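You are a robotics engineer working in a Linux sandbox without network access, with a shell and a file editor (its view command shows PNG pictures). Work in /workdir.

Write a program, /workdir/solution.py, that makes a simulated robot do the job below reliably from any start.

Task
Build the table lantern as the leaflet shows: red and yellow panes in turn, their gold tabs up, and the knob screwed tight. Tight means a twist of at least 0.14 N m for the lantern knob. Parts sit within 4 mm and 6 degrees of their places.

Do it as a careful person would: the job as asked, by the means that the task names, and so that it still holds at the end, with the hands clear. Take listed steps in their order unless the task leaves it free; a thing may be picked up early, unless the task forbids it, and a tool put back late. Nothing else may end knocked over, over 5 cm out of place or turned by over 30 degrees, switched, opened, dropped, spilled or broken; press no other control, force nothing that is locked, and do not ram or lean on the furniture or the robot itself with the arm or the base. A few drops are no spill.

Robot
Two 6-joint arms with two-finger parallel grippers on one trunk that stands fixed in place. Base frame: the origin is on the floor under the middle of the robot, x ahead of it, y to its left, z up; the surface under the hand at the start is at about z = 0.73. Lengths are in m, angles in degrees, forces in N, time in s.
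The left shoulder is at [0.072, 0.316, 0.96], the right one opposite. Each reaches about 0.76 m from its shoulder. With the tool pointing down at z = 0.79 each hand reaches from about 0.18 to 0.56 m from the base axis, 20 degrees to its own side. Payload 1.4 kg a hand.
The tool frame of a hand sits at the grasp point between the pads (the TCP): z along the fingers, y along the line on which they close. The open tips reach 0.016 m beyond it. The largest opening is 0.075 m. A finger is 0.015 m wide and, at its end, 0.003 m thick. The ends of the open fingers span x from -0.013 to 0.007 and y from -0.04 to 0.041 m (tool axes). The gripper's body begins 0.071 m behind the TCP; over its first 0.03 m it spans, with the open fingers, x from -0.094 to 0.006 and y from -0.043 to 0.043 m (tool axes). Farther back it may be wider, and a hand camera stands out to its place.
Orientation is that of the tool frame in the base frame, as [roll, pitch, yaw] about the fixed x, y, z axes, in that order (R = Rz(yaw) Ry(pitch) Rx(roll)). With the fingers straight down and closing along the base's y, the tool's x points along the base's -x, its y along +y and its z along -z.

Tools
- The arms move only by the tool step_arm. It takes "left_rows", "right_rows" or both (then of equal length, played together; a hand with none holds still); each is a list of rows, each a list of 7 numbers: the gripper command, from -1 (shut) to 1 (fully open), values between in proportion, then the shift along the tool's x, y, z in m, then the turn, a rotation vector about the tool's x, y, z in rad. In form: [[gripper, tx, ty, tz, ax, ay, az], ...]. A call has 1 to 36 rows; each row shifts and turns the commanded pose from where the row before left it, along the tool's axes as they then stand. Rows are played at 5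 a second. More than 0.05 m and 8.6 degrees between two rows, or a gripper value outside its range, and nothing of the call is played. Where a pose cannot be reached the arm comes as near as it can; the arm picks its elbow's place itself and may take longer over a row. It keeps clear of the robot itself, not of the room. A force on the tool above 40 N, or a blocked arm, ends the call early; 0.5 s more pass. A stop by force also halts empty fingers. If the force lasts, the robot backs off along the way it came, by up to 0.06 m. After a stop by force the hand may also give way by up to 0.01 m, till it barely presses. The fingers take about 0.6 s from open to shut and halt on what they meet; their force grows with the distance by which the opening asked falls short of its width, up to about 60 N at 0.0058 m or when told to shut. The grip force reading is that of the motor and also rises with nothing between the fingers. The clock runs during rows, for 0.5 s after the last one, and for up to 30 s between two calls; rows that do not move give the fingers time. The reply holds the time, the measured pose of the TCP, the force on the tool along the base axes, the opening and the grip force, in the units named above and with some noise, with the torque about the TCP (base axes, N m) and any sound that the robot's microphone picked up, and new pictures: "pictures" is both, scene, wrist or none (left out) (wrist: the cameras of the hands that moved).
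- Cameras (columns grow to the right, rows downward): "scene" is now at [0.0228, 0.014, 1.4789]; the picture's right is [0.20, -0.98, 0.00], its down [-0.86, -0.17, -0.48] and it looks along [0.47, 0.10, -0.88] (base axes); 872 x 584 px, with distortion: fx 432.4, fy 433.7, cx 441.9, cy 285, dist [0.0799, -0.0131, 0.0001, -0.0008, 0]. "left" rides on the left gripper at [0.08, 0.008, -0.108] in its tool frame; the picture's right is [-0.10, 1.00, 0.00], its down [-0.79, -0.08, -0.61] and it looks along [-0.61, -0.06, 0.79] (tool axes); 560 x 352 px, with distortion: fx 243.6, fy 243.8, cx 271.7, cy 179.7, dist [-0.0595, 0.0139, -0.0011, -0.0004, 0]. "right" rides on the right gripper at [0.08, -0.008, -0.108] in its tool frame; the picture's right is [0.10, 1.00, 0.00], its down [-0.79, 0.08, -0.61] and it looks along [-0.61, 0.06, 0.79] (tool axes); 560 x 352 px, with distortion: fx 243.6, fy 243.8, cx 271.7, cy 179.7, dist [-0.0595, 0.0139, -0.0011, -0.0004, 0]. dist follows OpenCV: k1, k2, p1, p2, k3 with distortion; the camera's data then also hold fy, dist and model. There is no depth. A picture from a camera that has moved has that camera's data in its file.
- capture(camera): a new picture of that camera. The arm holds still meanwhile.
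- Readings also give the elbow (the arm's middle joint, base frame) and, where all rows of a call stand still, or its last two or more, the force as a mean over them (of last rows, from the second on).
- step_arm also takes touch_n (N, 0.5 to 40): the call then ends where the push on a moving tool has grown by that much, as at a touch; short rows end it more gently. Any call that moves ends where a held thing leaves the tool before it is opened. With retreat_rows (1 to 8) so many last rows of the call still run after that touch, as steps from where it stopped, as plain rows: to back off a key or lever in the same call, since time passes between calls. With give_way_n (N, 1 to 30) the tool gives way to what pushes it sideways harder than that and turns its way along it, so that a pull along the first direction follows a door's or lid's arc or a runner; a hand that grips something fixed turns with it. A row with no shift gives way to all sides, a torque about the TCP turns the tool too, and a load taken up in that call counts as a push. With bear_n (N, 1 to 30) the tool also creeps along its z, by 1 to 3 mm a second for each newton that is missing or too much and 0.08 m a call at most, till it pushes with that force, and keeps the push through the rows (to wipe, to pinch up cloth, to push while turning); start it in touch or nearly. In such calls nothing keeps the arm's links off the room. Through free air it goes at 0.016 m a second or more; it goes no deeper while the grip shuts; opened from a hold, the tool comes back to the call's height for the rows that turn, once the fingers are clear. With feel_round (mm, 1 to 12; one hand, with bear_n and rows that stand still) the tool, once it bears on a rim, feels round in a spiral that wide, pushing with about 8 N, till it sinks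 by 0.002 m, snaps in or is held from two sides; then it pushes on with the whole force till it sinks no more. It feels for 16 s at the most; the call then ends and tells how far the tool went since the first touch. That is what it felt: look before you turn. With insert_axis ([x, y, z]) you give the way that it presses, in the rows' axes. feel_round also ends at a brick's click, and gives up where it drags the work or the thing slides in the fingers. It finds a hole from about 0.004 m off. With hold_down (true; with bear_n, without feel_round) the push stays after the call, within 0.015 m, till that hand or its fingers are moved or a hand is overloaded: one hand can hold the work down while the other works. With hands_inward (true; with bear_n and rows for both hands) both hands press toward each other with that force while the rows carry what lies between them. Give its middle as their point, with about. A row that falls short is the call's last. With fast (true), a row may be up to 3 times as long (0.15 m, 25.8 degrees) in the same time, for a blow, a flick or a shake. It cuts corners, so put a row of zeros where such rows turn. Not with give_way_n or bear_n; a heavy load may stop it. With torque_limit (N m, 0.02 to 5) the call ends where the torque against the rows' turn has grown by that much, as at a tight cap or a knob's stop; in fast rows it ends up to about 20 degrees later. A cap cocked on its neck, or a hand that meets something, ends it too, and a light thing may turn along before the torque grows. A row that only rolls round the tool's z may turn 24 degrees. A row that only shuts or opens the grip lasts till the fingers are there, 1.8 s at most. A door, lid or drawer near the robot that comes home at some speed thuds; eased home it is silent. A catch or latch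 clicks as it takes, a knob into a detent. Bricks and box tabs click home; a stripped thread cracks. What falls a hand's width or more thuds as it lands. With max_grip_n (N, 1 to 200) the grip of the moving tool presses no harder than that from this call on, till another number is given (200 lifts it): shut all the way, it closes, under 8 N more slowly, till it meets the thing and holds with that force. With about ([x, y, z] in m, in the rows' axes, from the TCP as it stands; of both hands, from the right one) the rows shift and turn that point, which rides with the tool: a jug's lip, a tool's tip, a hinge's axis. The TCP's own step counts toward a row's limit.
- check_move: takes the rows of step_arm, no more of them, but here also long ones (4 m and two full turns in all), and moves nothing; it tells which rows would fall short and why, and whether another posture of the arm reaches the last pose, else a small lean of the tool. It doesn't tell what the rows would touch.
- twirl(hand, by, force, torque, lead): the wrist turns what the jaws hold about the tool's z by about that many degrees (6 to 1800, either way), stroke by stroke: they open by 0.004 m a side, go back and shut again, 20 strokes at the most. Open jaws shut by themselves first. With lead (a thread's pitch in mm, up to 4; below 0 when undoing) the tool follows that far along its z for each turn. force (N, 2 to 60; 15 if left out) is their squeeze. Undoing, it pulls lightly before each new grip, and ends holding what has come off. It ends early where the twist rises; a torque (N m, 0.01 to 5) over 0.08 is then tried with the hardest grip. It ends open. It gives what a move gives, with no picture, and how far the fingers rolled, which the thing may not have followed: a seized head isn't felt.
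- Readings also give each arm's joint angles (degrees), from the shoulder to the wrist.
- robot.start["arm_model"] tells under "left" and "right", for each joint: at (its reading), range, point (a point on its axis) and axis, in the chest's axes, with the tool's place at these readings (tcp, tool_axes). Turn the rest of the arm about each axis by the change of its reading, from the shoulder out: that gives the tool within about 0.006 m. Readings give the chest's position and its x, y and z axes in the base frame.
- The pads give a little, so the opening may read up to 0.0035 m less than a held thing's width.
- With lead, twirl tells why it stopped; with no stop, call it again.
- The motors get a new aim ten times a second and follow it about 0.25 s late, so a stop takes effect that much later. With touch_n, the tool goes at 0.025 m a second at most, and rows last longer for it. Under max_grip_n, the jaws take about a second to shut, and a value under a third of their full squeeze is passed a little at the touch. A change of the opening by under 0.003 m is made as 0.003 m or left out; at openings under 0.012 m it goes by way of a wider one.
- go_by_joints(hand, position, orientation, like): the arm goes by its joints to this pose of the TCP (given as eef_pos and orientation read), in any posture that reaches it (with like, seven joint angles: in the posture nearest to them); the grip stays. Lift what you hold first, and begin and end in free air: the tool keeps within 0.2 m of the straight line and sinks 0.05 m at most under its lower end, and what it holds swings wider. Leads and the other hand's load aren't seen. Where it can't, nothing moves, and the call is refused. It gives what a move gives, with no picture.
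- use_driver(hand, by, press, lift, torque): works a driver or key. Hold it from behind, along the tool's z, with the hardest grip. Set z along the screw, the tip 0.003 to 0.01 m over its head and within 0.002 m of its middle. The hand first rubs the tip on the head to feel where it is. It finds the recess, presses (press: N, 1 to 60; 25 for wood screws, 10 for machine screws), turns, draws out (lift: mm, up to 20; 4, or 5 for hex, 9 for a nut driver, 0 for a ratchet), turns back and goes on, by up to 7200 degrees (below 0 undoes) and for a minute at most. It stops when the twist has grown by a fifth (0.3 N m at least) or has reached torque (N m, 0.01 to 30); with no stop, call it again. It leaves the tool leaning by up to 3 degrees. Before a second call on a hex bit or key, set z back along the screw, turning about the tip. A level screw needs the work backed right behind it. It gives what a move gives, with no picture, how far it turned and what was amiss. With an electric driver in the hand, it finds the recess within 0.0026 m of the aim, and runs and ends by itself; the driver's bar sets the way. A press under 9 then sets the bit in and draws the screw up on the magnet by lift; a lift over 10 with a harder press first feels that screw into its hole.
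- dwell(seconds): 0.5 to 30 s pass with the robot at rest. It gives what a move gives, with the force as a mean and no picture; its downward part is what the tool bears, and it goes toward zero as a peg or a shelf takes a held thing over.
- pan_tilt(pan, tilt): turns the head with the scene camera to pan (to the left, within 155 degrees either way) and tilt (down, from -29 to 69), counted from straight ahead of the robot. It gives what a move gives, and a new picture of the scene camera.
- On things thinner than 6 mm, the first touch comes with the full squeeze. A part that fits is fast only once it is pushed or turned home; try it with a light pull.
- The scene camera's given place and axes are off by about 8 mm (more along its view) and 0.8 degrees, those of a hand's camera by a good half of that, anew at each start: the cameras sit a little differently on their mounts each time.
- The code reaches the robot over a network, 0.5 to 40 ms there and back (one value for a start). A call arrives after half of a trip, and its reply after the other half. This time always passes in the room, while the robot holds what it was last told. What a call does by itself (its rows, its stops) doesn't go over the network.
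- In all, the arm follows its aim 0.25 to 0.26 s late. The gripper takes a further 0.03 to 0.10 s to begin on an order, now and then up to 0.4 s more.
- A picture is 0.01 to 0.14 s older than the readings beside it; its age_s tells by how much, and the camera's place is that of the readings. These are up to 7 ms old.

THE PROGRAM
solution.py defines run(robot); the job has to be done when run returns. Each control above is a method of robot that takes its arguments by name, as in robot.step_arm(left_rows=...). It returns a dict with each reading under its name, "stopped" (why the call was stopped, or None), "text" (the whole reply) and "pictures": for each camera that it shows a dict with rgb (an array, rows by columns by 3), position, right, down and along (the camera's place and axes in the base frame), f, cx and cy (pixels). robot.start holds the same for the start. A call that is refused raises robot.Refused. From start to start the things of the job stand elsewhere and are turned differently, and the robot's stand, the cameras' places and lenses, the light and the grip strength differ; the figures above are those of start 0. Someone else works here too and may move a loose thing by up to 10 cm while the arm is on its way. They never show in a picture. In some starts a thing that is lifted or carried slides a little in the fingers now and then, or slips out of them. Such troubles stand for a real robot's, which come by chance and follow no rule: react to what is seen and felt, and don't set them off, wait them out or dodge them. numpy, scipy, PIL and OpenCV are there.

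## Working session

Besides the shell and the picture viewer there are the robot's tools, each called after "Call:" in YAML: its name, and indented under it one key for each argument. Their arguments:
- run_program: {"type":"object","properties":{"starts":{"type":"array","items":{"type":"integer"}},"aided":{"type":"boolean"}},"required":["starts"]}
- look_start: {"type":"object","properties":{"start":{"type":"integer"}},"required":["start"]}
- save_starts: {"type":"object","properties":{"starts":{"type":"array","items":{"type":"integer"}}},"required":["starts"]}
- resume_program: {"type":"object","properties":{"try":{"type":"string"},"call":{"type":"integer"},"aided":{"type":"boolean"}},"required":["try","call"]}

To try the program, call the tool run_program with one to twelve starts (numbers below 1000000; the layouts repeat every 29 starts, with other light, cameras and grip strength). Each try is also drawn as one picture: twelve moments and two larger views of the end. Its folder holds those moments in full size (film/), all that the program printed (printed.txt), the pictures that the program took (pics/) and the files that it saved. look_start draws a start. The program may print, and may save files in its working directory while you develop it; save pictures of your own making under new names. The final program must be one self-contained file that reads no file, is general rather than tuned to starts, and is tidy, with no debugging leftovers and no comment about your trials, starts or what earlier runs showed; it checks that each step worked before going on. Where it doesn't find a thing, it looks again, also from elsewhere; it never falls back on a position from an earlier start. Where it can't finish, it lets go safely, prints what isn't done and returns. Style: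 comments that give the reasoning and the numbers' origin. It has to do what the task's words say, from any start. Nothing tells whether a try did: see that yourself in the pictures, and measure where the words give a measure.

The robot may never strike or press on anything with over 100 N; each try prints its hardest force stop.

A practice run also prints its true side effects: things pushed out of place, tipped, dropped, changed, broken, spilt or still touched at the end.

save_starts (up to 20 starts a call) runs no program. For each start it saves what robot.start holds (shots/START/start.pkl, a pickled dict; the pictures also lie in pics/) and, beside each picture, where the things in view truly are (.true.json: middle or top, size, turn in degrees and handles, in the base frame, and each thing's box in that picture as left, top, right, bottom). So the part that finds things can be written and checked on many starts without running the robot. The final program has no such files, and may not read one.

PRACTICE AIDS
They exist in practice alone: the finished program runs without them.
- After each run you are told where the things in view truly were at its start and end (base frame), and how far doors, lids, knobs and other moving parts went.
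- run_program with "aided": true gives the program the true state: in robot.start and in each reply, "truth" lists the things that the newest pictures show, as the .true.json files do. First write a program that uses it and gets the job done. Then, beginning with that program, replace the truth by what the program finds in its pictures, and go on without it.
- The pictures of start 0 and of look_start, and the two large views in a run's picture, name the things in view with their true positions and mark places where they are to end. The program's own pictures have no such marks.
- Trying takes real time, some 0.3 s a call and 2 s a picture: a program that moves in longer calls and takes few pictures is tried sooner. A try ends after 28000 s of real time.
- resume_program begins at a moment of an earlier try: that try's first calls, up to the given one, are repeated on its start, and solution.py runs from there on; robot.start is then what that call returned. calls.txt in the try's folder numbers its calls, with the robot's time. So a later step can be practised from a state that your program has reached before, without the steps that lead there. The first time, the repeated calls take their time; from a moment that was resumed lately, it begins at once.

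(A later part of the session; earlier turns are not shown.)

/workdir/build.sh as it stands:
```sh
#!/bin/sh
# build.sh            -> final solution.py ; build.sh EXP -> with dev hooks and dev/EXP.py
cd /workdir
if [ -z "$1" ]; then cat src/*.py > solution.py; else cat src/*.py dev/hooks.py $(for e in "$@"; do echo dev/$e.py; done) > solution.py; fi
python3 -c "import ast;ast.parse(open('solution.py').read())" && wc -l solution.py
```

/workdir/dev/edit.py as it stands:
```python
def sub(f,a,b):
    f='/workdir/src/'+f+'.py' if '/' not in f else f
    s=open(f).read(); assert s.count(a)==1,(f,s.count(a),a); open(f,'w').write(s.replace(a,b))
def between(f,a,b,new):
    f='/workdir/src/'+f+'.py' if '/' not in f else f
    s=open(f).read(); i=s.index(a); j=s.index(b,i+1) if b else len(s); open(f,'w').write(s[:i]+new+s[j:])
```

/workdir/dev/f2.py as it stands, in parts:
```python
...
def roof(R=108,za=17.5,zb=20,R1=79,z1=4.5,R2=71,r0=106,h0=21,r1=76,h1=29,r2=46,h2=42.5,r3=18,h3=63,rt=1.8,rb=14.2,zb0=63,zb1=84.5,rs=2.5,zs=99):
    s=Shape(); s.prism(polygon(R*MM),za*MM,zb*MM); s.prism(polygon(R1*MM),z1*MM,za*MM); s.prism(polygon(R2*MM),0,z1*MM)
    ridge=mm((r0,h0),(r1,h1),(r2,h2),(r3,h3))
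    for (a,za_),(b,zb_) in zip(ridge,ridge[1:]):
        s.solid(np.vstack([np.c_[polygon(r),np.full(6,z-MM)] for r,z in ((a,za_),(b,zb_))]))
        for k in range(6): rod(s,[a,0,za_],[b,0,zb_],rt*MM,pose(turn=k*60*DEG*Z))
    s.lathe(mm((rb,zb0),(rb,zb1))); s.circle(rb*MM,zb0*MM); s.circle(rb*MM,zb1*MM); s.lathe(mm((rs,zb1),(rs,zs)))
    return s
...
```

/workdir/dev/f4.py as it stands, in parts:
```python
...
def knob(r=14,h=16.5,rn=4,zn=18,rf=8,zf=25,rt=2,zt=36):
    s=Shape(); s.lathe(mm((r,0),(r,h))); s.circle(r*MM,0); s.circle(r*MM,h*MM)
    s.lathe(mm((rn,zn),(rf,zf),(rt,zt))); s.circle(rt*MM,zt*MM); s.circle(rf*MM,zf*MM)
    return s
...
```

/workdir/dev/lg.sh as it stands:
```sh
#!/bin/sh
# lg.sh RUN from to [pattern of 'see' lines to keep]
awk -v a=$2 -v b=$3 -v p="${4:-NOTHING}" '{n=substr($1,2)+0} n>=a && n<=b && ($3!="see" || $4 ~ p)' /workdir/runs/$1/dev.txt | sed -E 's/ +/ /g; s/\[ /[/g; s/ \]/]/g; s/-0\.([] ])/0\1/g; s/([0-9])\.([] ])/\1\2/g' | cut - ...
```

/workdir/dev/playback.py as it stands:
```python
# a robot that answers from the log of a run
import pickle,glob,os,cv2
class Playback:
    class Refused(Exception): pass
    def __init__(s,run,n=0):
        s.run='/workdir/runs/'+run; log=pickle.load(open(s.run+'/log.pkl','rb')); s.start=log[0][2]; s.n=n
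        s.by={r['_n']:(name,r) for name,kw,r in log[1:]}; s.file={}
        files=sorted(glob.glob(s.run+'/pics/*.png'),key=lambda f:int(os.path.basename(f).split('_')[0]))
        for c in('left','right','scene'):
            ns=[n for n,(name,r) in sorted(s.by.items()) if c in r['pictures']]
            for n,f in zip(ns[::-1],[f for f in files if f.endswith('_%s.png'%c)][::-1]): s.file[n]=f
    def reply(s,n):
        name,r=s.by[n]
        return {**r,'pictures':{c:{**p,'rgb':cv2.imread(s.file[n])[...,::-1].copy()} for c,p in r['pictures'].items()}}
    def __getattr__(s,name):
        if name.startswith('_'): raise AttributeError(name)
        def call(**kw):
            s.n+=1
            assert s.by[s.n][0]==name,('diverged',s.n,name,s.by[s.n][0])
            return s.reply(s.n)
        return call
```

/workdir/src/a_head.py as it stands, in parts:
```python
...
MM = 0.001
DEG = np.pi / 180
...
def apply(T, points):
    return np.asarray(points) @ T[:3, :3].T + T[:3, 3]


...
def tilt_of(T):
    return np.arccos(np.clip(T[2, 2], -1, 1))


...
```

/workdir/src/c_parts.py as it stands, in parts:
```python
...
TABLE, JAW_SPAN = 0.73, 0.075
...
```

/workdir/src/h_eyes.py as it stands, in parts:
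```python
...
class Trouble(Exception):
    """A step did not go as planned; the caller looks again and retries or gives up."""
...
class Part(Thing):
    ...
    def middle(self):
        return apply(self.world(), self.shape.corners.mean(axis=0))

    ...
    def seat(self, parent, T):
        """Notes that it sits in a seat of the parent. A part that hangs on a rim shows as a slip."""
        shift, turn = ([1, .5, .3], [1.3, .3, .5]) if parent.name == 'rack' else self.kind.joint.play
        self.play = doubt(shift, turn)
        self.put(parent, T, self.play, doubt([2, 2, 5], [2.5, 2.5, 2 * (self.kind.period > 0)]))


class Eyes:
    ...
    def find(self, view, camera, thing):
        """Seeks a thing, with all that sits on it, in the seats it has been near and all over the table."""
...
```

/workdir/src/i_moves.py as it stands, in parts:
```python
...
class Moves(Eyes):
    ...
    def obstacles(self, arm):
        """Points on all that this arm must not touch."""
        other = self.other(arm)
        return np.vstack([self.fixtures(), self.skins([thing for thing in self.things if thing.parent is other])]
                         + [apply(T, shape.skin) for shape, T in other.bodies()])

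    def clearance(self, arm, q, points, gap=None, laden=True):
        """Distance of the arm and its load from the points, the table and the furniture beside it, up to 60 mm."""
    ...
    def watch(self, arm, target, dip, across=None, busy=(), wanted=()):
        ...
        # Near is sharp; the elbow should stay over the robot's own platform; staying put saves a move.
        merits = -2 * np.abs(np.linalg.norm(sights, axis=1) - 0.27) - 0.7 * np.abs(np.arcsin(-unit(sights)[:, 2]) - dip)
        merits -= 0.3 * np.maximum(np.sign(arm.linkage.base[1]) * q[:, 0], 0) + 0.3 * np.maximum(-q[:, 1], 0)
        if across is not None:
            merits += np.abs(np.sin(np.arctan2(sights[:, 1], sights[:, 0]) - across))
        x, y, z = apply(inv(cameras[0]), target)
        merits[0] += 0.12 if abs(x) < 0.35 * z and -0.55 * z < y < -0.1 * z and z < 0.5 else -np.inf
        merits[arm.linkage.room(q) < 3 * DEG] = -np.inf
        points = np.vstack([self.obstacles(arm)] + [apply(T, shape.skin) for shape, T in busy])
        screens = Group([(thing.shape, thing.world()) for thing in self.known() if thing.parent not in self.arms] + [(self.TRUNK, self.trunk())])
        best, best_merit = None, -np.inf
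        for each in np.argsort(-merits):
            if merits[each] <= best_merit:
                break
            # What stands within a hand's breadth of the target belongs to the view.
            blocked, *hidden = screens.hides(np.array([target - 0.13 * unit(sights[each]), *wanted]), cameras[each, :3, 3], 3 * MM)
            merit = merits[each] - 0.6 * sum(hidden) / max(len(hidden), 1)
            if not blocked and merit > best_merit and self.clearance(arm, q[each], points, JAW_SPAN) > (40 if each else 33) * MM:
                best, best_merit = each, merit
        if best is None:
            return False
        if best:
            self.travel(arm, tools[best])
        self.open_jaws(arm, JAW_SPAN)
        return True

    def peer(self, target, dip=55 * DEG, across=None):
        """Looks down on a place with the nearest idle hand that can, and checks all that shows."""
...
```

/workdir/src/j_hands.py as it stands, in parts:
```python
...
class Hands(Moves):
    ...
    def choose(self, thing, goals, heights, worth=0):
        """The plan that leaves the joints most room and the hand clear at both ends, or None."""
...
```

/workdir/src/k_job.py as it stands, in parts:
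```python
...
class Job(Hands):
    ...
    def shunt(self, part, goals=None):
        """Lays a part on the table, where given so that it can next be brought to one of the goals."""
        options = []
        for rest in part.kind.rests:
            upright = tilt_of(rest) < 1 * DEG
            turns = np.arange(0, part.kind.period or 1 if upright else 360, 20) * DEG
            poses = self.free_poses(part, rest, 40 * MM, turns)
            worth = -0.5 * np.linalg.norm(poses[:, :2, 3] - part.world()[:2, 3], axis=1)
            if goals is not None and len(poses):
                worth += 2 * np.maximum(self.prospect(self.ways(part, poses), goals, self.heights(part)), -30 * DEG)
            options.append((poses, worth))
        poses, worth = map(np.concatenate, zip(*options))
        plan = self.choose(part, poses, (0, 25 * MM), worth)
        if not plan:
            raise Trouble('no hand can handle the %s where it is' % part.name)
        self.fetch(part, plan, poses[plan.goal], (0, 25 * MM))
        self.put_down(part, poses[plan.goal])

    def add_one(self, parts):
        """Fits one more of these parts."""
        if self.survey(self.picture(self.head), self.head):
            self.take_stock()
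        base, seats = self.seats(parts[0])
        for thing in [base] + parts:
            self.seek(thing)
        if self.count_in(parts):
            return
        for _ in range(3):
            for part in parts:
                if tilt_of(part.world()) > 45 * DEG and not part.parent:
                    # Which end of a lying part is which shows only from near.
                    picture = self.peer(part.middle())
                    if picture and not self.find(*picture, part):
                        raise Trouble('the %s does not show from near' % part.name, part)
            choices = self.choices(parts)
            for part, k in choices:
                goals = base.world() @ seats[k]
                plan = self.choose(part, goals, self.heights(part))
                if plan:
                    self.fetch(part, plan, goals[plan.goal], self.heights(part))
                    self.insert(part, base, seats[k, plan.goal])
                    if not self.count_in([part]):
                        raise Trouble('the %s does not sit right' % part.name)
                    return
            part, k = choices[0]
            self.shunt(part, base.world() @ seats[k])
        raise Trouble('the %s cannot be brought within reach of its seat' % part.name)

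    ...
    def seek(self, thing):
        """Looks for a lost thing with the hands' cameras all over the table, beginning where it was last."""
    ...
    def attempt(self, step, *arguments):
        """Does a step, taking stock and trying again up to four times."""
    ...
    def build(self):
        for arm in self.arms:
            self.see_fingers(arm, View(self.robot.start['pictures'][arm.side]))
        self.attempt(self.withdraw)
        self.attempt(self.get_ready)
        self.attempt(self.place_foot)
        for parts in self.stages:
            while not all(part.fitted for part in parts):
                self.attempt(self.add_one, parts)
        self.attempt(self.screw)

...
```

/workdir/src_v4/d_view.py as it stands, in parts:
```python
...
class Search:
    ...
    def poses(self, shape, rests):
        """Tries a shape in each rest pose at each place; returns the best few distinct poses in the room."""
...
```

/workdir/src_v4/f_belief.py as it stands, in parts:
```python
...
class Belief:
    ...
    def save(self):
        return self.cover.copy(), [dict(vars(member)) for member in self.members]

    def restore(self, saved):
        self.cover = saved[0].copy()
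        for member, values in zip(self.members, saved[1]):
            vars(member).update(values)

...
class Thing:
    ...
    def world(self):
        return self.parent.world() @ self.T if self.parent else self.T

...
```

```bash
cd /workdir/dev; export OMP_NUM_THREADS=1 OPENBLAS_NUM_THREADS=1; python3 - <<'E'
from edit import *
sub('i_moves',"""        points = np.vstack([self.obstacles(arm)] + [apply(T, shape.skin) for shape, T in busy])
""","""        points, work = self.obstacles(arm), np.vstack([np.zeros((1, 3))] + [apply(T, shape.skin) for shape, T in busy])
""")
sub('i_moves',"""            if not blocked and merit > best_merit and self.clearance(arm, q[each], points, JAW_SPAN) > (40 if each else 33) * MM:
                best, best_merit = each, merit
""","""            if not blocked and merit > best_merit:
                # The other arm gets a wider berth than things at rest; an arm that stays put is surer of its place.
                room = min(self.clearance(arm, q[each], points, JAW_SPAN) + 15 * MM, self.clearance(arm, q[each], work, JAW_SPAN))
                if room > (40 if each else 33) * MM:
                    best, best_merit = each, merit
""")
sub('k_job',"""            worth = -0.5 * np.linalg.norm(poses[:, :2, 3] - part.world()[:2, 3], axis=1)
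""","""            # The way should be short, and end well away from the lantern.
            shift, aside = (np.linalg.norm(poses[:, :2, 3] - thing.world()[:2, 3], axis=1) for thing in (part, self.foot))
            worth = 3 * np.minimum(aside, 0.26) - 0.5 * shift
""")
sub('k_job',"""    def add_one(self, parts):
""","""    def free_knob(self):
        \"\"\"The knob comes last. Where the lantern will by then bar the way to it, it is laid elsewhere beforehand.\"\"\"
        self.seek(self.knob)
        self.examine(self.knob)
        now = self.belief.save()
        for parts in self.stages[:-1]:
            base, seats = self.seats(parts[0])
            for part, turns in zip(parts, seats):
                part.seat(base, turns[0])
        goals = self.roof.world() @ self.seats(self.knob)[1][0]
        barred = self.knob.parent or not self.choose(self.knob, self.knob.world()[None], (0, 25 * MM))
        self.belief.restore(now)
        if barred:
            self.shunt(self.knob, goals)

    def examine(self, part):
        \"\"\"Which end of a lying part is which shows only from near.\"\"\"
        if tilt_of(part.world()) > 45 * DEG and not part.parent:
            picture = self.peer(part.middle())
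            if picture and not self.find(*picture, part):
                raise Trouble('the %s does not show from near' % part.name, part)

    def add_one(self, parts):
""")
sub('k_job',"""            for part in parts:
                if tilt_of(part.world()) > 45 * DEG and not part.parent:
                    # Which end of a lying part is which shows only from near.
                    picture = self.peer(part.middle())
                    if picture and not self.find(*picture, part):
                        raise Trouble('the %s does not show from near' % part.name, part)
""","""            for part in parts:
                self.examine(part)
""")
sub('k_job',"""        self.attempt(self.place_foot)
""","""        self.attempt(self.place_foot)
        self.attempt(self.free_knob)
""")
E
cd ..; ./build.sh; (python3 dev/bl.py 6 17 & python3 dev/bl.py 25 9; wait)
```

```text
2244 solution.py
25 foot[411  70] conv 11.6 {d0.33 dip30 x85} roR35/17 {d0.28 dip20 x65} knR50/25
9 foot[406   7] conv -10.0 best 0.0 of 311 {d0.33 dip30 x90} [foot->[382   3]] {d0.33 dip30 x90} roR25/19 {d0.28 dip30 x75} knR50/31
6 foot[354 145] conv 13.0 {d0.28 dip30 x70} [knob->[ 279 -114]] {d0.33 dip30 x78} roR40/18 {d0.28 dip30 x83} knR85/37
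17 foot[357  70] conv 14.0 {d0.33 dip30 x76} roR35/22 {d0.28 dip20 x63} knR60/21
```

```bash
cd /workdir; export OMP_NUM_THREADS=1 OPENBLAS_NUM_THREADS=1; tail -qn1 runs/030_*/dev.txt; ./build.sh; HOOKS=1 timeout 300 python3 dev/sim.py 6; cat dev/lib.py | head -20
```

```text
[739 1322s] END real 2509 s, cpu 309 s
[742 1266s] END real 2428 s, cpu 280 s
[572 1072s] END real 1647 s, cpu 338 s
[323 614s] END real 856 s, cpu 196 s
2244 solution.py
6 sim 781 cpu 68 calls 353 pics 258 foot[354 145] conv 13.0 [knob->[ 279 -114]] caR25/18 poL5/15 poL5/20 poL25/33 poL25/39 poL25/39 poL25/39 crL20/36 paL25/14 paL30/19 paL25/17 paL25/18 paL35/16 paL30/17 roR40/18 knR85/37 screwL 17
import sys,pickle,glob,json,os,time
sys.path.insert(0,'/workdir/dev')
SRC=sorted(glob.glob('/workdir/src/*.py'))
for f in SRC: exec(compile(open(f).read(),f,'exec'))
from mont import mont
np.set_printoptions(precision=4,suppress=True,linewidth=190)
def draw(view,items,box=None,s=2,gamma=0.7,flip=False,hiders=(),skin=()):
    img=(255*view.rgb**gamma).astype('uint8')[...,::-1]
    x0,y0,x1,y1=box if box is not None else (0,0,view.width,view.height); x0=max(int(x0),0);y0=max(int(y0),0);x1=int(x1);y1=int(y1)
    img=cv2.resize(img[y0:y1,x0:x1],None,fx=s,fy=s,interpolation=cv2.INTER_CUBIC)
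    def dots(P,c):
        for u in (view.project(P)-[x0,y0]+0.5)*s-0.5: cv2.circle(img,(int(round(u[0]*8)),int(round(u[1]*8))),7 if s>2 else 3,c,-1,cv2.LINE_AA,3)
    for i,(sh,T) in enumerate(items):
        p,t=visible_edges(view,sh,T,[(a,b,-0.0003) for j,(a,b) in enumerate(items) if j!=i]+list(hiders))
        dots(apply(T,p),[(0,255,0),(255,255,0),(255,0,255)][i%3])
    for sh,T in skin:
        P=apply(T,sh.skin); dots(P[P[:,2]>0.03],(0,255,255))
    return img[::-1,::-1].copy() if flip else img
def shot(s): return pickle.load(open(f'/workdir/shots/{s}/start.pkl','rb'))
def shot_truth(s): return json.load(open(glob.glob(f'/workdir/shots/{s}/pics/*scene.true.json')[0]))['things']
```

```bash
cd /workdir; export OMP_NUM_THREADS=1 OPENBLAS_NUM_THREADS=1; cp -r src src_v5; ./build.sh events full; nohup nice -n 19 python3 dev/sim.py $(seq 0 28) > view/sim_all.txt 2>&1 &
sleep 2
```

```text
2395 solution.py
```

Call:
run_program:
  starts: [35,38,42,46]

```text
start 35: the program ran to its end; ended at 215 s after 55 calls; force stops 0; side effects: none; picture: runs/032_start35/film.png
truly, at the start (base frame, m): lantern foot middle [0.354, 0.145, 0.75], turned -93.0 degrees; battery candle middle [0.341, -0.259, 0.777], turned -143.0 degrees; lantern post middle [0.188, 0.377, 0.82], turned 172.0 degrees; lantern post middle [0.242, 0.37, 0.82], turned 172.0 degrees; lantern post middle [0.297, 0.362, 0.82], turned 172.0 degrees; lantern post middle [0.18, 0.324, 0.82], turned 172.0 degrees; lantern post middle [0.235, 0.316, 0.82], turned 172.0 degrees; lantern post middle [0.289, 0.308, 0.82], turned 172.0 degrees; fish pane middle [0.196, 0.467, 0.82], turned -71.0 degrees; blossom pane middle [0.24, 0.483, 0.82], turned -71.0 degrees; fish pane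 middle [0.335, 0.516, 0.82], turned -71.0 degrees; blossom pane middle [0.29, 0.5, 0.82], turned -71.0 degrees; fish pane middle [0.382, 0.532, 0.82], turned -71.0 degrees; blossom pane middle [0.429, 0.548, 0.82], turned -71.0 degrees; crown frame middle [0.26, -0.11, 0.736], turned -170.0 degrees; lantern roof middle [0.618, -0.225, 0.779], turned 127.0 degrees
truly, at the end (base frame, m): lantern foot middle [0.354, 0.145, 0.75], turned -93.0 degrees; battery candle middle [0.341, -0.259, 0.777], turned -143.0 degrees; lantern post middle [0.188, 0.377, 0.82], turned 172.0 degrees; lantern post middle [0.242, 0.37, 0.82], turned 172.0 degrees; lantern post middle [0.297, 0.362, 0.82], turned 172.0 degrees; lantern post middle [0.18, 0.324, 0.82], turned 172.0 degrees; lantern post middle [0.235, 0.316, 0.82], turned 172.0 degrees; lantern post middle [0.289, 0.308, 0.82], turned 172.0 degrees; fish pane middle [0.196, 0.467, 0.82], turned -71.0 degrees; blossom pane middle [0.24, 0.483, 0.82], turned -71.0 degrees; fish pane middle [0.335, 0.516, 0.82], turned -71.0 degrees; blossom pane middle [0.29, 0.5, 0.82], turned -71.0 degrees; fish pane middle [0.382, 0.532, 0.82], turned -71.0 degrees; blossom pane middle [0.429, 0.548, 0.82], turned -71.0 degrees; crown frame middle [0.26, -0.11, 0.736], turned -170.0 degrees; lantern roof middle [0.618, -0.225, 0.779], turned 127.0 degrees
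Trouble: no hand can handle the knob where it is
Trouble: no hand can handle the knob where it is
Trouble: no hand can handle the knob where it is
Trouble: no hand can handle the knob where it is
Trouble: no hand can handle the knob where it is
Giving up: a step failed five times
Not done: fit 1 x candle, fit 6 x post, fit 1 x crown, fit 6 x pane, fit 1 x roof, fit 1 x knob, screw the knob tight

start 38: the program ran to its end; ended at 796 s after 510 calls; force stops 0; side effects: none; picture: runs/032_start38/film.png
truly, at the start (base frame, m): lantern foot middle [0.406, 0.008, 0.75], turned 177.0 degrees; battery candle middle [0.595, 0.115, 0.777], turned -77.0 degrees; lantern post middle [0.335, 0.208, 0.82], turned 178.0 degrees; lantern post middle [0.39, 0.206, 0.82], turned 178.0 degrees; lantern post middle [0.445, 0.204, 0.82], turned 178.0 degrees; lantern post middle [0.333, 0.154, 0.82], turned 178.0 degrees; lantern post middle [0.388, 0.152, 0.82], turned 178.0 degrees; lantern post middle [0.443, 0.15, 0.82], turned 178.0 degrees; fish pane middle [0.476, 0.312, 0.82], turned -87.0 degrees; blossom pane middle [0.523, 0.314, 0.82], turned -87.0 degrees; fish pane middle [0.623, 0.318, 0.82], turned -87.0 degrees; blossom pane middle [0.576, 0.316, 0.82], turned -87.0 degrees; fish pane middle [0.673, 0.32, 0.82], turned -87.0 degrees; blossom pane middle [0.723, 0.323, 0.82], turned -87.0 degrees; crown frame middle [0.396, -0.248, 0.736], turned -77.0 degrees; lantern roof middle [0.58, -0.323, 0.779], turned -87.0 degrees
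truly, at the end (base frame, m): lantern foot middle [0.406, 0.008, 0.75], turned 177.0 degrees; battery candle middle [0.407, 0.007, 0.803], turned -65.0 degrees; lantern post middle [0.444, -0.068, 0.827], turned 115.0 degrees; lantern post middle [0.36, -0.064, 0.827], turned 147.0 degrees; lantern post middle [0.321, 0.013, 0.827], turned 148.0 degrees; lantern post middle [0.491, 0.003, 0.827], turned 175.0 degrees; lantern post middle [0.453, 0.079, 0.827], turned 162.0 degrees; lantern post middle [0.368, 0.084, 0.827], turned 163.0 degrees; fish pane middle [0.472, 0.041, 0.832], turned -63.0 degrees; blossom pane middle [0.468, -0.033, 0.832], turned -124.0 degrees; fish pane middle [0.343, 0.047, 0.832], turned -124.0 degrees; blossom pane middle [0.41, 0.082, 0.832], turned 177.0 degrees; fish pane middle [0.401, -0.066, 0.832], turned 176.0 degrees; blossom pane middle [0.723, 0.323, 0.82], turned -87.0 degrees; crown frame middle [0.406, 0.008, 0.891], turned -63.0 degrees; lantern roof middle [0.582, -0.324, 0.779], turned -87.0 degrees
Trouble: no hand can handle the pane where it is
Trouble: no hand can handle the pane where it is
Trouble: no hand can handle the pane where it is
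Trouble: no hand can handle the pane where it is
Trouble: no hand can handle the pane where it is
Giving up: a step failed five times
Not done: fit 1 x pane, fit 1 x roof, fit 1 x knob, screw the knob tight

start 42: the program ran to its end; ended at 260 s after 99 calls; force stops 0; side effects: none; picture: runs/032_start42/film.png
truly, at the start (base frame, m): lantern foot middle [0.464, -0.053, 0.75], turned 167.0 degrees; battery candle middle [0.622, -0.254, 0.777], turned 70.0 degrees; lantern post middle [0.41, 0.171, 0.82], turned -164.0 degrees; lantern post middle [0.463, 0.186, 0.82], turned -164.0 degrees; lantern post middle [0.516, 0.201, 0.82], turned -164.0 degrees; lantern post middle [0.424, 0.119, 0.82], turned -164.0 degrees; lantern post middle [0.477, 0.134, 0.82], turned -164.0 degrees; lantern post middle [0.53, 0.149, 0.82], turned -164.0 degrees; fish pane middle [0.392, 0.299, 0.82], turned -75.0 degrees; blossom pane middle [0.437, 0.311, 0.82], turned -75.0 degrees; fish pane middle [0.534, 0.338, 0.82], turned -75.0 degrees; blossom pane middle [0.488, 0.325, 0.82], turned -75.0 degrees; fish pane middle [0.582, 0.351, 0.82], turned -75.0 degrees; blossom pane middle [0.63, 0.364, 0.82], turned -75.0 degrees; crown frame middle [0.406, -0.311, 0.736], turned -81.0 degrees; lantern roof middle [0.568, -0.478, 0.779], turned -111.0 degrees
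truly, at the end (base frame, m): lantern foot middle [0.375, -0.011, 0.75], turned 155.0 degrees; battery candle middle [0.622, -0.254, 0.777], turned 70.0 degrees; lantern post middle [0.41, 0.171, 0.82], turned -164.0 degrees; lantern post middle [0.463, 0.186, 0.82], turned -164.0 degrees; lantern post middle [0.516, 0.201, 0.82], turned -164.0 degrees; lantern post middle [0.424, 0.119, 0.82], turned -164.0 degrees; lantern post middle [0.477, 0.134, 0.82], turned -164.0 degrees; lantern post middle [0.53, 0.149, 0.82], turned -164.0 degrees; fish pane middle [0.392, 0.299, 0.82], turned -75.0 degrees; blossom pane middle [0.437, 0.311, 0.82], turned -75.0 degrees; fish pane middle [0.534, 0.338, 0.82], turned -75.0 degrees; blossom pane middle [0.488, 0.325, 0.82], turned -75.0 degrees; fish pane middle [0.582, 0.351, 0.82], turned -75.0 degrees; blossom pane middle [0.63, 0.364, 0.82], turned -75.0 degrees; crown frame middle [0.406, -0.311, 0.736], turned -81.0 degrees; lantern roof middle [0.568, -0.478, 0.779], turned -111.0 degrees
Trouble: the knob does not show from near
Trouble: the knob does not show from near
Trouble: the knob does not show from near
Trouble: the knob does not show from near
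Trouble: the knob does not show from near
Giving up: a step failed five times
Not done: fit 1 x candle, fit 6 x post, fit 1 x crown, fit 6 x pane, fit 1 x roof, fit 1 x knob, screw the knob tight

start 46: the program ran to its end; ended at 1345 s after 815 calls; force stops 0; side effects: none; picture: runs/032_start46/film.png
truly, at the start (base frame, m): lantern foot middle [0.357, 0.07, 0.75], turned 0.0 degrees; battery candle middle [0.544, -0.163, 0.777], turned -59.0 degrees; lantern post middle [0.329, 0.263, 0.82], turned -151.0 degrees; lantern post middle [0.378, 0.289, 0.82], turned -151.0 degrees; lantern post middle [0.426, 0.316, 0.82], turned -151.0 degrees; lantern post middle [0.355, 0.216, 0.82], turned -151.0 degrees; lantern post middle [0.404, 0.242, 0.82], turned -151.0 degrees; lantern post middle [0.452, 0.269, 0.82], turned -151.0 degrees; fish pane middle [0.336, 0.412, 0.82], turned -91.0 degrees; blossom pane middle [0.383, 0.411, 0.82], turned -91.0 degrees; fish pane middle [0.483, 0.409, 0.82], turned -91.0 degrees; blossom pane middle [0.436, 0.41, 0.82], turned -91.0 degrees; fish pane middle [0.533, 0.407, 0.82], turned -91.0 degrees; blossom pane middle [0.583, 0.406, 0.82], turned -91.0 degrees; crown frame middle [0.361, -0.18, 0.736], turned 114.0 degrees; lantern roof middle [0.624, -0.417, 0.779], turned -111.0 degrees
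truly, at the end (base frame, m): lantern foot middle [0.357, 0.07, 0.75], turned 0.0 degrees; lantern post middle [0.314, -0.004, 0.827], turned 150.0 degrees; lantern post middle [0.272, 0.07, 0.827], turned 150.0 degrees; lantern post middle [0.315, 0.143, 0.827], turned 162.0 degrees; fish pane middle [0.293, 0.033, 0.832], turned 119.0 degrees; blossom pane middle [0.294, 0.108, 0.832], turned -121.0 degrees; crown frame middle [0.357, 0.07, 0.891], turned 119.0 degrees; lantern roof middle [0.357, 0.07, 0.938], turned -63.0 degrees; lantern knob middle [0.357, 0.07, 0.993], turned 154.0 degrees; pane rack middle [0.46, 0.409, 0.75], turned -91.0 degrees; post holder middle [0.39, 0.266, 0.746], turned -61.0 degrees
Trouble: the pane does not sit right
Trouble: the knob is not where it was
Trouble: the knob does not show from near
The lantern is built and its knob is tight.
```

```bash
cd /workdir; cat view/sim_all.txt | cut -c1-260; python3 dev/st.py 032; W=170 dev/lg.sh 032_start42 20 75 knob
```

```text
0 sim 717 cpu 33 calls 336 pics 250 foot[391  89] conv 12.5 caR30/24 poL25/24 poL25/27 poL25/29 poL25/34 poL25/36 poL25/39 crR20/18 paL25/17 paL30/19 paL25/16 paL35/17 paL35/16 paL40/18 roR40/20 knR50/25 screwL 17
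1 sim 717 cpu 31 calls 338 pics 250 foot[413  37] conv 7.6 caR25/24 poL25/18 poL25/20 poL25/25 poL25/29 poL25/33 poL25/35 crR20/21 paL35/14 paL25/14 paL45/18 paL25/17 paL45/14 paL45/16 roR30/17 knR50/27 screwL 17
2 sim 723 cpu 30 calls 336 pics 250 foot[444  37] conv 4.3 caR40/29 poL30/17 poL25/19 poL25/19 poL25/29 poL25/29 poL25/33 crR20/18 paL35/15 paL35/16 paL50/17 paL35/21 paL50/17 paL55/29 roR35/17 knR45/11 screwL 13
3 sim 738 cpu 44 calls 338 pics 250 foot[357  25] conv 12.9 caR25/29 poL25/22 poL25/25 poL25/28 poL25/32 poL25/36 poL25/38 crR20/24 paL35/13 paL25/17 paL30/17 paL30/16 paL25/17 paL35/15 roR25/20 knR45/18 screwL 17
4 sim 753 cpu 37 calls 348 pics 258 foot[423 -53] conv -10.0 best 14.0 of 473 [foot->[385 -11]] caR30/32 poL25/17 poL25/18 poL25/25 poL25/27 poL25/33 poL25/34 crR20/27 paL30/18 paL40/14 paL50/14 paL30/18 paL45/17 paL25/18 roR30/23 knR45/17 screwR 17
5 sim 715 cpu 42 calls 332 pics 250 foot[375  40] conv 12.8 caR30/29 poL25/22 poL25/24 poL25/28 poL25/32 poL25/36 poL25/37 crR20/24 paL35/14 paL40/16 paL30/15 paL25/17 paL30/19 paL25/18 roR25/17 knR45/18 screwL 17
6 sim 781 cpu 72 calls 352 pics 258 foot[354 145] conv 13.0 [knob->[ 279 -114]] caR25/18 poL5/15 poL5/20 poL25/33 poL25/39 poL25/39 poL25/39 crL20/36 paL25/14 paL30/19 paL25/17 paL25/18 paL35/16 paL30/17 roR40/18 knR85/37 screwL 17
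7 sim 724 cpu 38 calls 335 pics 250 foot[419  27] conv 4.4 caR25/24 poL25/17 poL25/17 poL25/25 poL25/26 poL25/33 poL25/33 crR20/22 paL25/12 paL35/8 paL50/13 paL25/11 paL45/16 paL25/18 roR35/20 knR50/27 screwL 15
8 sim 694 cpu 31 calls 333 pics 250 foot[470  95] conv 6.2 caL35/32 poL25/14 poL25/20 poL25/21 poL25/29 poL25/30 poL25/34 crR20/7 paL35/17 paL35/16 paL30/18 paL30/14 paL45/14 paL45/14 roR50/20 knR50/18 screwL 14
9 sim 750 cpu 41 calls 347 pics 258 foot[406   7] conv -10.0 best 0.0 of 311 [foot->[382   3]] caL35/34 poL25/19 poL25/19 poL25/27 poL25/27 poL25/34 poL25/34 crR20/27 paL25/14 paL50/15 paL45/11 paL40/14 paL60/9 paL60/23 roR25/19 knR50/31 screwL 17
10 sim 708 cpu 33 calls 331 pics 250 foot[412  86] conv 6.9 caL25/32 poL25/21 poL25/25 poL25/26 poL25/33 poL25/34 poL25/37 crR20/16 paL25/13 paL25/15 paL40/17 paL30/19 paL40/16 paL50/29 roR35/15 knR65/31 screwL 17
11 sim 718 cpu 38 calls 335 pics 250 foot[315  22] conv 14.2 caR25/32 poL25/25 poL25/28 poL25/30 poL25/35 poL25/37 poL25/39 crR20/29 paL30/14 paL35/17 paL25/15 paL25/18 paL35/17 paL25/15 roR25/23 knR50/33 screwL 17
12 sim 725 cpu 43 calls 334 pics 250 foot[378 -12] conv 4.3 caR25/30 poL25/17 poL25/18 poL25/25 poL25/27 poL25/33 poL25/34 crR20/28 paL25/13 paL45/12 paL35/11 paL25/12 paL45/17 paL25/18 roR35/25 knR80/37 screwR 17
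13 sim 724 cpu 35 calls 343 pics 258 foot[465 -54] conv -10.0 best 6.7 of 579 [foot->[392  -6]] caR30/31 poL25/16 poL25/18 poL25/24 poL25/27 poL25/32 poL25/34 crR20/26 paL30/17 paL50/16 paL35/12 paL45/16 paL45/17 paL40/27 roR25/18 knR65/37 screwR 16
14 sim 756 cpu 47 calls 347 pics 258 foot[366 -61] conv -10.0 best 10.2 of 579 [foot->[335 -45]] caR25/35 poL25/17 poL25/21 poL25/23 poL25/30 poL25/31 poL25/35 crR20/31 paL30/14 paL25/10 paL30/15 paL45/16 paL30/19 paL45/17 roR40/32 knR45/22 screwR 17
15 sim 717 cpu 35 calls 333 pics 250 foot[352 121] conv 3.9 caR35/26 poL25/29 poL25/30 poL25/34 poL25/36 poL25/39 poL25/39 crL20/34 paL20/12 paL35/19 paL45/14 paL30/19 paL40/7 paL50/19 roR35/17 knR75/36 screwL 17
16 sim 704 cpu 32 calls 334 pics 250 foot[403  32] conv 7.7 caR25/25 poL25/19 poL25/20 poL25/26 poL25/28 poL25/34 poL25/35 crR20/23 paL25/14 paL35/13 paL25/18 paL40/14 paL55/17 paL45/14 roR35/21 knR65/35 screwL 17
17 sim 738 cpu 37 calls 337 pics 250 foot[357  70] conv 14.0 caR25/25 poL25/26 poL25/27 poL25/32 poL25/34 poL25/38 poL25/39 crR20/23 paL30/17 paL25/18 paL25/15 paL25/18 paL35/15 paL35/18 roR35/22 knR60/21 screwL 17
18 sim 760 cpu 56 calls 349 pics 258 foot[497  -6] conv -10.0 best 11.7 of 958 [foot->[422  21]] caR25/24 poL25/15 poL25/17 poL25/24 poL25/26 poL25/32 poL25/33 crR20/22 paL50/15 paL30/17 paL30/17 paL45/17 paL25/17 paL45/15 roR45/26 knR55/30 screwL 14
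19 sim 761 cpu 45 calls 352 pics 258 foot[405 -30] conv -10.0 best 11.7 of 340 [foot->[388  -8]] caR25/29 poL25/15 poL25/21 poL25/21 poL25/30 poL25/30 poL25/34 crR20/25 paL45/15 paL30/13 paL30/18 paL30/14 paL30/16 paL45/15 roR45/29 knR45/18 screwR 17
20 sim 739 cpu 43 calls 336 pics 250 foot[361 -39] conv 5.3 caR25/33 poL25/15 poL25/19 poL25/22 poL25/28 poL25/31 poL25/34 crR20/30 paR50/27 paL50/8 paL35/14 paL30/15 paL35/14 paL25/15 roR30/26 knR45/22 screwR 17
21 sim 729 cpu 36 calls 338 pics 250 foot[445  81] conv 8.6 caR25/16 poL25/17 poL25/19 poL25/25 poL25/28 poL25/33 poL25/35 crL20/26 paL30/17 paL45/14 paL35/14 paL25/13 paL40/13 paL25/17 roR40/17 knR50/22 screwL 17
22 sim 684 cpu 29 calls 327 pics 250 foot[446 102] conv 9.1 caL25/30 poL25/18 poL25/22 poL25/24 poL25/31 poL25/33 poL25/36 crR20/11 paL35/18 paL30/17 paL35/18 paL25/15 paL45/16 paL45/18 roR55/24 knR90/34 screwL 17
23 sim 712 cpu 33 calls 337 pics 250 foot[401  25] conv 9.4 caR25/26 poL25/18 poL25/21 poL25/24 poL25/30 poL25/33 poL25/35 crR20/23 paL45/18 paL45/15 paL35/16 paL30/17 paL30/14 paL25/15 roR25/15 knR50/29 screwL 17
24 sim 725 cpu 39 calls 341 pics 258 foot[529 141] conv -10.0 best 11.7 of 387 [foot->[482 149]] caL30/31 poL25/16 poL25/21 poL25/22 poL25/30 poL25/31 poL25/35 crL20/26 paL35/17 paL30/15 paL30/14 paL30/20 paL45/15 paL45/16 roR55/17 knR65/22 screwL 16
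25 sim 731 cpu 40 calls 336 pics 250 foot[411  70] conv 11.6 caR25/21 poL25/21 poL25/21 poL25/29 poL25/29 poL25/36 poL25/36 crR20/19 paL25/15 paL45/15 paL35/14 paL25/15 paL40/17 paL25/19 roR35/17 knR50/25 screwL 17
26 sim 740 cpu 38 calls 346 pics 258 foot[520  38] conv -10.0 best 11.4 of 701 [foot->[455  84]] caR25/15 poL25/16 poL25/21 poL25/21 poL25/30 poL25/30 poL25/35 crR20/12 paL30/13 paL30/14 paL30/16 paL30/18 paL45/15 paL45/15 roR40/15 knR55/24 screwL 15
27 sim 718 cpu 35 calls 332 pics 250 foot[398 136] conv 12.6 caL25/35 poL25/26 poL25/29 poL25/30 poL25/36 poL25/37 poL25/39 crL20/32 paL25/16 paL30/15 paL25/18 paL25/15 paL30/14 paL40/23 roR40/15 knR70/12 screwL 17
28 sim 733 cpu 33 calls 337 pics 250 foot[349  88] conv 11.5 caR25/24 poL25/28 poL25/29 poL25/32 poL25/36 poL25/39 poL25/39 crR20/21 paL30/20 paL25/19 paL30/17 paL35/19 paL30/22 paL45/15 roR30/17 knR60/32 screwL 17
032_start35 [shunt knob .@19] <19 shunt no hand can handle the knob where it is> [shunt knob .@27] <27 shunt no hand can handle the knob where it is> [shunt knob .@35] <35 shunt no hand can handle the knob where it is> [shunt knob .@43] <43 shunt no hand can handle the knob where it is> [shunt knob .@51] <51 shunt no hand can handle the knob where it is> END real 255 s, cpu 65 s sim 215
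032_start38 caL@29+1 poL@62+1 poL@95+ poL@127+ poL@159+3 poL@194+1 poL@226+1 crR@262+1 paL60@295+1 paL60@332+1 paL60@370+3 paL60@414+1 paL60@458+3 [shunt pane0 .@492] <492 shunt no hand can handle the pane where it is> [shunt pane0 .@496] <496 shunt no hand can handle the pane where it is> [shunt pane0 .@500] <500 shunt no hand can handle the pane where it is> [shunt pane0 .@504] <504 shunt no hand can handle the pane where it is> [shunt pane0 .@508] <508 shunt no hand can handle the pane where it is> END real 1274 s, cpu 155 s sim 796
032_start42 [put_down foot@26] END real 318 s, cpu 77 s sim 260
032_start46 caR@34+1 poL@68+1 poL@101+ poL@134+ poL@166+ poL@198+1 poL@231+ crR@266+1 paL5@301+ <325 add_one the pane does not sit right> paL5@354+1 paL5@391+1 paL60@428+2 paL5@468+ paL60@504+1 paL60@541+1 roR@584+1 <614 take the knob is not where it was> <623 add_one the knob does not show from near> knR@645+4 [screw@667] t6.5/0.08 t6.4/0.09 t6.2/0.10 t5.8/0.09 t5.5/0.06 t5.1/0.06 t4.7/0.06 t4.4/0.03 t4.0/0.07 t3.6/0.06 t3.2/0.08 t2.8/0.07 t2.5/0.12 t2.2/0.11 t1.9/0.08 t1.5/0.08 t1.1/0.10 t0.8/0.41 END real 2287 s, cpu 224 s sim 1345
[20 96s] line to [468.2 -50.3 799.5] miss [1.8 0 0.6 0.1 -0.2 0] F [1 0 2] w 0.0 gap 62.0
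[22 98s] line to [468.1 -50.3 774.5] miss [-0.4 -0.9 -2.1 -0.1 0.4 0] F [4 1 1] w 0.0 gap 62.0
[22 98s] settle [0.5 0.9 2.1] -> [0.5 0.9 2.1] max 0.9 in 0
[24 101s] shut 60 gap 47.1
[25 103s] line to [467.8 -51.3 797.5] miss [-4.5 -2.8 -7 -0.6 1.2 0] F [0 1 -13] w 8.0 gap 47.1
[26 105s] > put_down foot [386.8 -3.7 730] yaw -25.2 tilt 0.0
[30 109s] line to [384.4 -4.6 768.8] miss [-5.4 -4.5 2.7 -0.7 1.3 0] F [2 2 -2] w 8.0 gap 47.1
[30 109s] > let_go right
[33 114s] line to [378.1 -9.1 801] miss [1.1 0.7 0.3 0.1 -0.1 -0.1] F [-1 0 -3] w 0.0 gap 62.3
[36 114s] CHECKPOINT 36 cpu 40
[36 114s] > peer [352.6 -464.9 744]
[36 114s] > watch right [352.6 -464.9 744] 0.9599 None
[38 123s] < watch True q [-15 15 108 58 22 90] d 0.26
[39 123s] see knob True r#39 0.73/158 r#39 0.76/158 d [0 -0.6 0 0 0 0.7] 
[39 123s] > find . right knob
[39 123s] < find False [332.4 -465.9 744] yaw 0.6 tilt 90.0
[39 123s] > take_stock knob
[39 123s] > withdraw
[41 126s] > park left
[42 133s] > park right
[44 137s] see knob True s#44 0.90/93 d [-0.1 -0.1 0 0 0 0.1] 
[44 137s] > find . scene knob
[44 137s] < find False [331.9 -466.1 744] yaw -0.2 tilt 90.0
[44 137s] > peer [360.9 -563.5 730]
[44 137s] > watch right [360.9 -563.5 730] 0.9599 None
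[45 144s] < watch True q [-29 31 88 61 23 91] d 0.26
[46 144s] > find . right knob
[46 144s] < find False [331.9 -466.1 744] yaw -0.2 tilt 90.0
[46 144s] > peer [363 -363.5 730]
[46 144s] > watch right [363 -363.5 730] 0.9599 None
[47 148s] < watch True q [3 19 106 63 21 109] d 0.26
[48 148s] > find . right knob
[48 148s] < find False [331.9 -466.1 744] yaw -0.2 tilt 90.0
[48 148s] > peer [560.9 -565.6 730]
[48 148s] > watch right [560.9 -565.6 730] 0.9599 None
[49 153s] < watch True q [-21 59 39 69 18 53] d 0.27
[50 153s] > find . right knob
[50 153s] < find False [331.9 -466.1 744] yaw -0.2 tilt 90.0
[50 153s] > peer [563 -365.6 730]
[50 153s] > watch right [563 -365.6 730] 0.9599 None
[51 157s] < watch True q [2 51 54 70 22 77] d 0.27
[52 157s] > find . right knob
[52 157s] < find True [331.2 -467.3 744] yaw 178.5 tilt 90.0
[52 157s] > peer [351.6 -466.5 744]
[52 157s] > watch right [351.6 -466.5 744] 0.9599 None
[53 161s] < watch True q [-15 15 107 57 23 90] d 0.26
[54 161s] see knob True r#54 0.85/160 d [0.6 0.2 0 0 0 0.2] 
[54 161s] > find . right knob
[54 161s] < find False [331.8 -467.1 744] yaw 179.4 tilt 90.0
[54 161s] > take_stock knob
[54 161s] > withdraw
[56 164s] > park right
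[57 168s] > park left
[58 168s] see knob True s#58 0.86/93 d [0.2 0.2 0 0 0 -0.1] 
[58 168s] > find . scene knob
[58 168s] < find False [332 -466.9 744] yaw -178.9 tilt 90.0
[58 168s] > peer [360.9 -563.5 730]
[58 168s] > watch right [360.9 -563.5 730] 0.9599 None
[59 175s] < watch True q [-29 31 88 62 22 91] d 0.26
[60 175s] > find . right knob
[60 175s] < find False [332 -466.9 744] yaw -178.9 tilt 90.0
[60 175s] > peer [363 -363.5 730]
[60 175s] > watch right [363 -363.5 730] 0.9599 None
[61 179s] < watch True q [3 18 107 62 21 109] d 0.26
[62 179s] > find . right knob
[62 179s] < find False [332 -466.9 744] yaw -178.9 tilt 90.0
[62 179s] > peer [560.9 -565.6 730]
[62 179s] > watch right [560.9 -565.6 730] 0.9599 None
[63 183s] < watch True q [-21 59 40 68 18 53] d 0.26
[64 183s] > find . right knob
[64 183s] < find False [332 -466.9 744] yaw -178.9 tilt 90.0
[64 183s] > peer [563 -365.6 730]
[64 183s] > watch right [563 -365.6 730] 0.9599 None
[65 187s] < watch True q [2 52 52 71 21 76] d 0.26
[66 187s] > find . right knob
[66 187s] < find True [331.8 -467.5 744] yaw -174.1 tilt 90.0
[66 187s] > peer [352.2 -466.7 744]
[66 187s] > watch right [352.2 -466.7 744] 0.9599 None
[67 192s] < watch True q [-15 16 107 58 22 90] d 0.27
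[68 192s] see knob True r#68 0.75/159 r#68 0.77/159 d [0.2 0.4 0 0 0 0.1] 
[68 192s] > find . right knob
[68 192s] < find False [332 -467.1 744] yaw -176.0 tilt 90.0
[68 192s] > take_stock knob
[68 192s] > withdraw
[70 194s] > park right
[71 198s] > park left
[72 198s] see knob True s#72 0.87/93 d [0 0.1 0 0 0 -0.1] 
[72 198s] > find . scene knob
[72 198s] < find False [332 -467 744] yaw -176.4 tilt 90.0
[72 198s] > peer [360.9 -563.5 730]
[72 198s] > watch right [360.9 -563.5 730] 0.9599 None
[73 206s] < watch True q [-29 31 88 62 22 92] d 0.26
[74 206s] > find . right knob
[74 206s] < find False [332 -467 744] yaw -176.4 tilt 90.0
[74 206s] > peer [363 -363.5 730]
[74 206s] > watch right [363 -363.5 730] 0.9599 None
[75 210s] < watch True q [3 19 107 63 21 110] d 0.26
```

```bash
cd /workdir; cat dev/rp.py; cat dev/ov.py; cat dev/cp.py; ls runs/032_start42 runs/032_start42/pics | head -30
```

```text
# replays a run's perception events with the present src: python3 dev/rp.py RUN [last call]  -> /tmp/rp/RUN/dev.txt
import sys,os,glob,pickle; sys.path.insert(0,'/workdir/dev')
from playback import Playback
for f in sorted(glob.glob('/workdir/src/*.py'))+['/workdir/dev/hooks.py']: exec(compile(open(f).read(),f,'exec'))
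if os.environ.get('PATCH'): exec(open(os.environ['PATCH']).read())
def replay(name,upto=10**9):
    d='/tmp/rp/'+name+os.environ.get('TAG',''); os.makedirs(d,exist_ok=True); os.chdir(d)
    P=Playback(name); REC[0]=R=Rec(P); LOGF[0]=None; OBS.clear(); job=Job(R); T=job.things; arm=dict(left=job.left,right=job.right)
    cam=dict(left=job.left.camera,right=job.right.camera,scene=job.head); out=[]; fresh=False
    def view(n,c):
        v=View(P.reply(n)['pictures'][c]); v.n=n; return v
    def true(t,n):
        ts=[x for k in sorted(R.truth) if n-12<k<=n for x in R.truth[k] if t.name in x['name']]
        if not ts or t.name not in MID: return None
        m=apply(t.world(),mm(0,0,MID[t.name])); x=min(ts[::-1],key=lambda x:round(np.linalg.norm(x['centre']-m),2)); return m-x['centre'],wrap(yaw_of(t.world())-x['yaw']*DEG,60*DEG if t.name!='pane' else 90*DEG)
    errs={}
    import re
    for nm,y in re.findall(r'\[5 \d+s\] +> find . scene (\w+)\n.*yaw (\S+)',open(P.run+'/dev.txt').read()):
        if nm in('foot','roof','crown','rack','stand'): getattr(job,nm).T=pose(turn=float(y)*DEG*Z)
    for e in pickle.load(open(P.run+'/ev.pkl','rb')):
        k,n,a=e[0],e[1],e[2:]; P.n=R.n=n
        if n>upto: break
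        try:
            if k=='note': job.note(arm[a[0]],P.reply(n),a[1])
            elif k=='look':
                job.look([cam[c] for c in a[0]],[T[i] for i in a[1]]); fresh=True
                errs={i:true(T[i],R.n) for i in set(a[1])|{0}}
            elif k=='picture': job.picture(cam[a[0]])
            elif k=='survey':
                m=job.survey(view(*a),cam[a[1]])
                if m: out.append('<%d missing %s>'%(n,[t.name for t in m]))
            elif k=='find': job.find(view(*a[:2]),cam[a[1]],T[a[2]])
            elif k=='locate': job.locate([(cam[c],view(v,c)) for c,v in a[0]],T[a[1]])
            elif k=='find_table': job.find_table()
            elif k=='see_fingers': job.see_fingers(arm[a[0]],View(P.start['pictures'][a[0]]))
            elif k=='count_in': job.count_in([T[i] for i in a[0]])
            elif k=='seat': T[a[0]].seat(T[a[1]],a[2])
            elif k=='lay': T[a[0]].lay(*a[1:])
            elif k=='lose': T[a[0]].lose()
            elif k=='loosen': job.belief.loosen(*a)
            elif k in('pass_to','grasped'): t=T[a[0]]; job.grasped(t,Plan(arm[a[1]],(list(t.kind.grips)+list(t.kind.side_grips))[a[2]],a[3],0))
            elif k=='sink' and fresh:
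                t,b=T[a[0]],T[a[1]]; fresh=False; J=adjoint(inv(t.world()))@(t.jacobian()-b.jacobian()); sd=np.sqrt(np.diag(J@job.belief.cover@J.T))/spread(1,1)
                et,eb=errs.get(a[0]),errs.get(a[1])
                if et and eb:
                    e3=(et[0]-eb[0])/MM; RES.append(e3); out.append('%s@%d(%.1f %.1f %.1f%s)'%(t.name[:2],n,*e3,' y%.1f'%(wrap(et[1]-eb[1],30*DEG)/DEG) if t.kind.period else ''))
                    say('SINK',out[-1],'sd',sd.round(1))
        except Trouble as x: out.append('<%d %s>'%(n,x))
    pickle.dump(OBS,open('obs.pkl','wb'))
    if not os.environ.get('Q'): print(name,*out); print('  tints',[(len(p.tints),np.percentile(p.tints,[25,50,75]).round(2).tolist() if p.tints else 0) for p in T[6:12]])
    print(name,'rms',np.sqrt(np.mean(np.square(RES),axis=0)).round(2)); RES.clear()
    return job
RES=[]
if __name__=='__main__':
    for a in sys.argv[1:]: replay(a.split(':')[0],*map(int,a.split(':')[1:]))
# overlay of the observations of a run: python3 dev/ov.py RUN N... -> view/ov.png  (S=scale, RAW=1 no overlay, PRE=1 forecasts, C=cols)
import sys; sys.path.insert(0,'/workdir/dev')
from lib import *
def rundir(r): return sorted(glob.glob('/workdir/runs/'+r+('' if '_' in r else '*')))[0]
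def pics_of(run):
    log=pickle.load(open(run+'/log.pkl','rb')); files=sorted(glob.glob(run+'/pics/*.png'),key=lambda f:int(os.path.basename(f).split('_')[0]))
    out={}
    byc={c:[f for f in files if f.endswith('_'+c+'.png') and not os.path.basename(f).startswith('000')] for c in ('left','right','scene')}
    seq={c:[] for c in byc}
    for name,kw,r in log[1:]:
        for c,p in (r.get('pictures') or {}).items(): seq[c].append((r.get('_n'),p))
    for c in byc:
        for (n,p),f in zip(seq[c][::-1],byc[c][::-1]): out[n]=(f,p)
    return out
def view_of(f,p): return View({**p,'rgb':cv2.imread(f)[...,::-1]})
if __name__=='__main__':
    run=rundir(sys.argv[1]); P=pics_of(run); obs=pickle.load(open(run+'/obs.pkl','rb'))
    ims=[]; s=float(os.environ.get('S',1.5))
    for n in map(int,sys.argv[2:]):
        v=view_of(*P[n]); last={}
        for o in obs:
            if o['n']==n and (len(o['names'])==1 and not o['finding'] or os.environ.get('ALL')):
                for nm,rel in zip(o['names'],o['rel']): last[nm]=o['T0' if os.environ.get('PRE') else 'T']@rel
        items=[] if os.environ.get('RAW') else [(KINDS[k.rstrip('0123456789')].shape,T) for k,T in last.items()]
        box=eval(os.environ.get('BOX','None'))
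        ims.append(draw(v,items,box=box,s=s,flip='scene' not in P[n][0]))
    mont(ims,int(os.environ.get('C',2 if len(ims)>1 else 1)),'/workdir/view/ov.png',labels=sys.argv[2:])
# load a checkpoint offline: from cp import *; job=load('030_start3',319)
import sys; sys.path.insert(0,'/workdir/dev')
import glob,io,zlib,pickle
import lib; from lib import *
def load(run,n=None):
    cps=pickle.load(open('/workdir/runs/%s/cps.pkl'%run,'rb'))
    if n is None: return sorted(cps)
    G=vars(lib)
    class U(pickle.Unpickler):
        def persistent_load(s,p):
            if p=='robot': return None
            k,v=p.split(':'); return G[v] if k=='class' else KINDS[v] if k=='kind' else KINDS[v].shape
    return U(io.BytesIO(zlib.decompress(cps[n]))).load()
runs/032_start42:
calls.txt
cps.pkl
dev.txt
ev.pkl
film
film.png
log.pkl
obs.pkl
pics
printed.txt
solution.py

runs/032_start42/pics:
000_left.json
000_left.png
000_right.json
000_right.png
000_scene.json
000_scene.png
006_scene.json
006_scene.png
009_left.json
009_left.png
012_left.json
012_left.png
017_right.json
017_right.png
020_right.json
020_right.png
```

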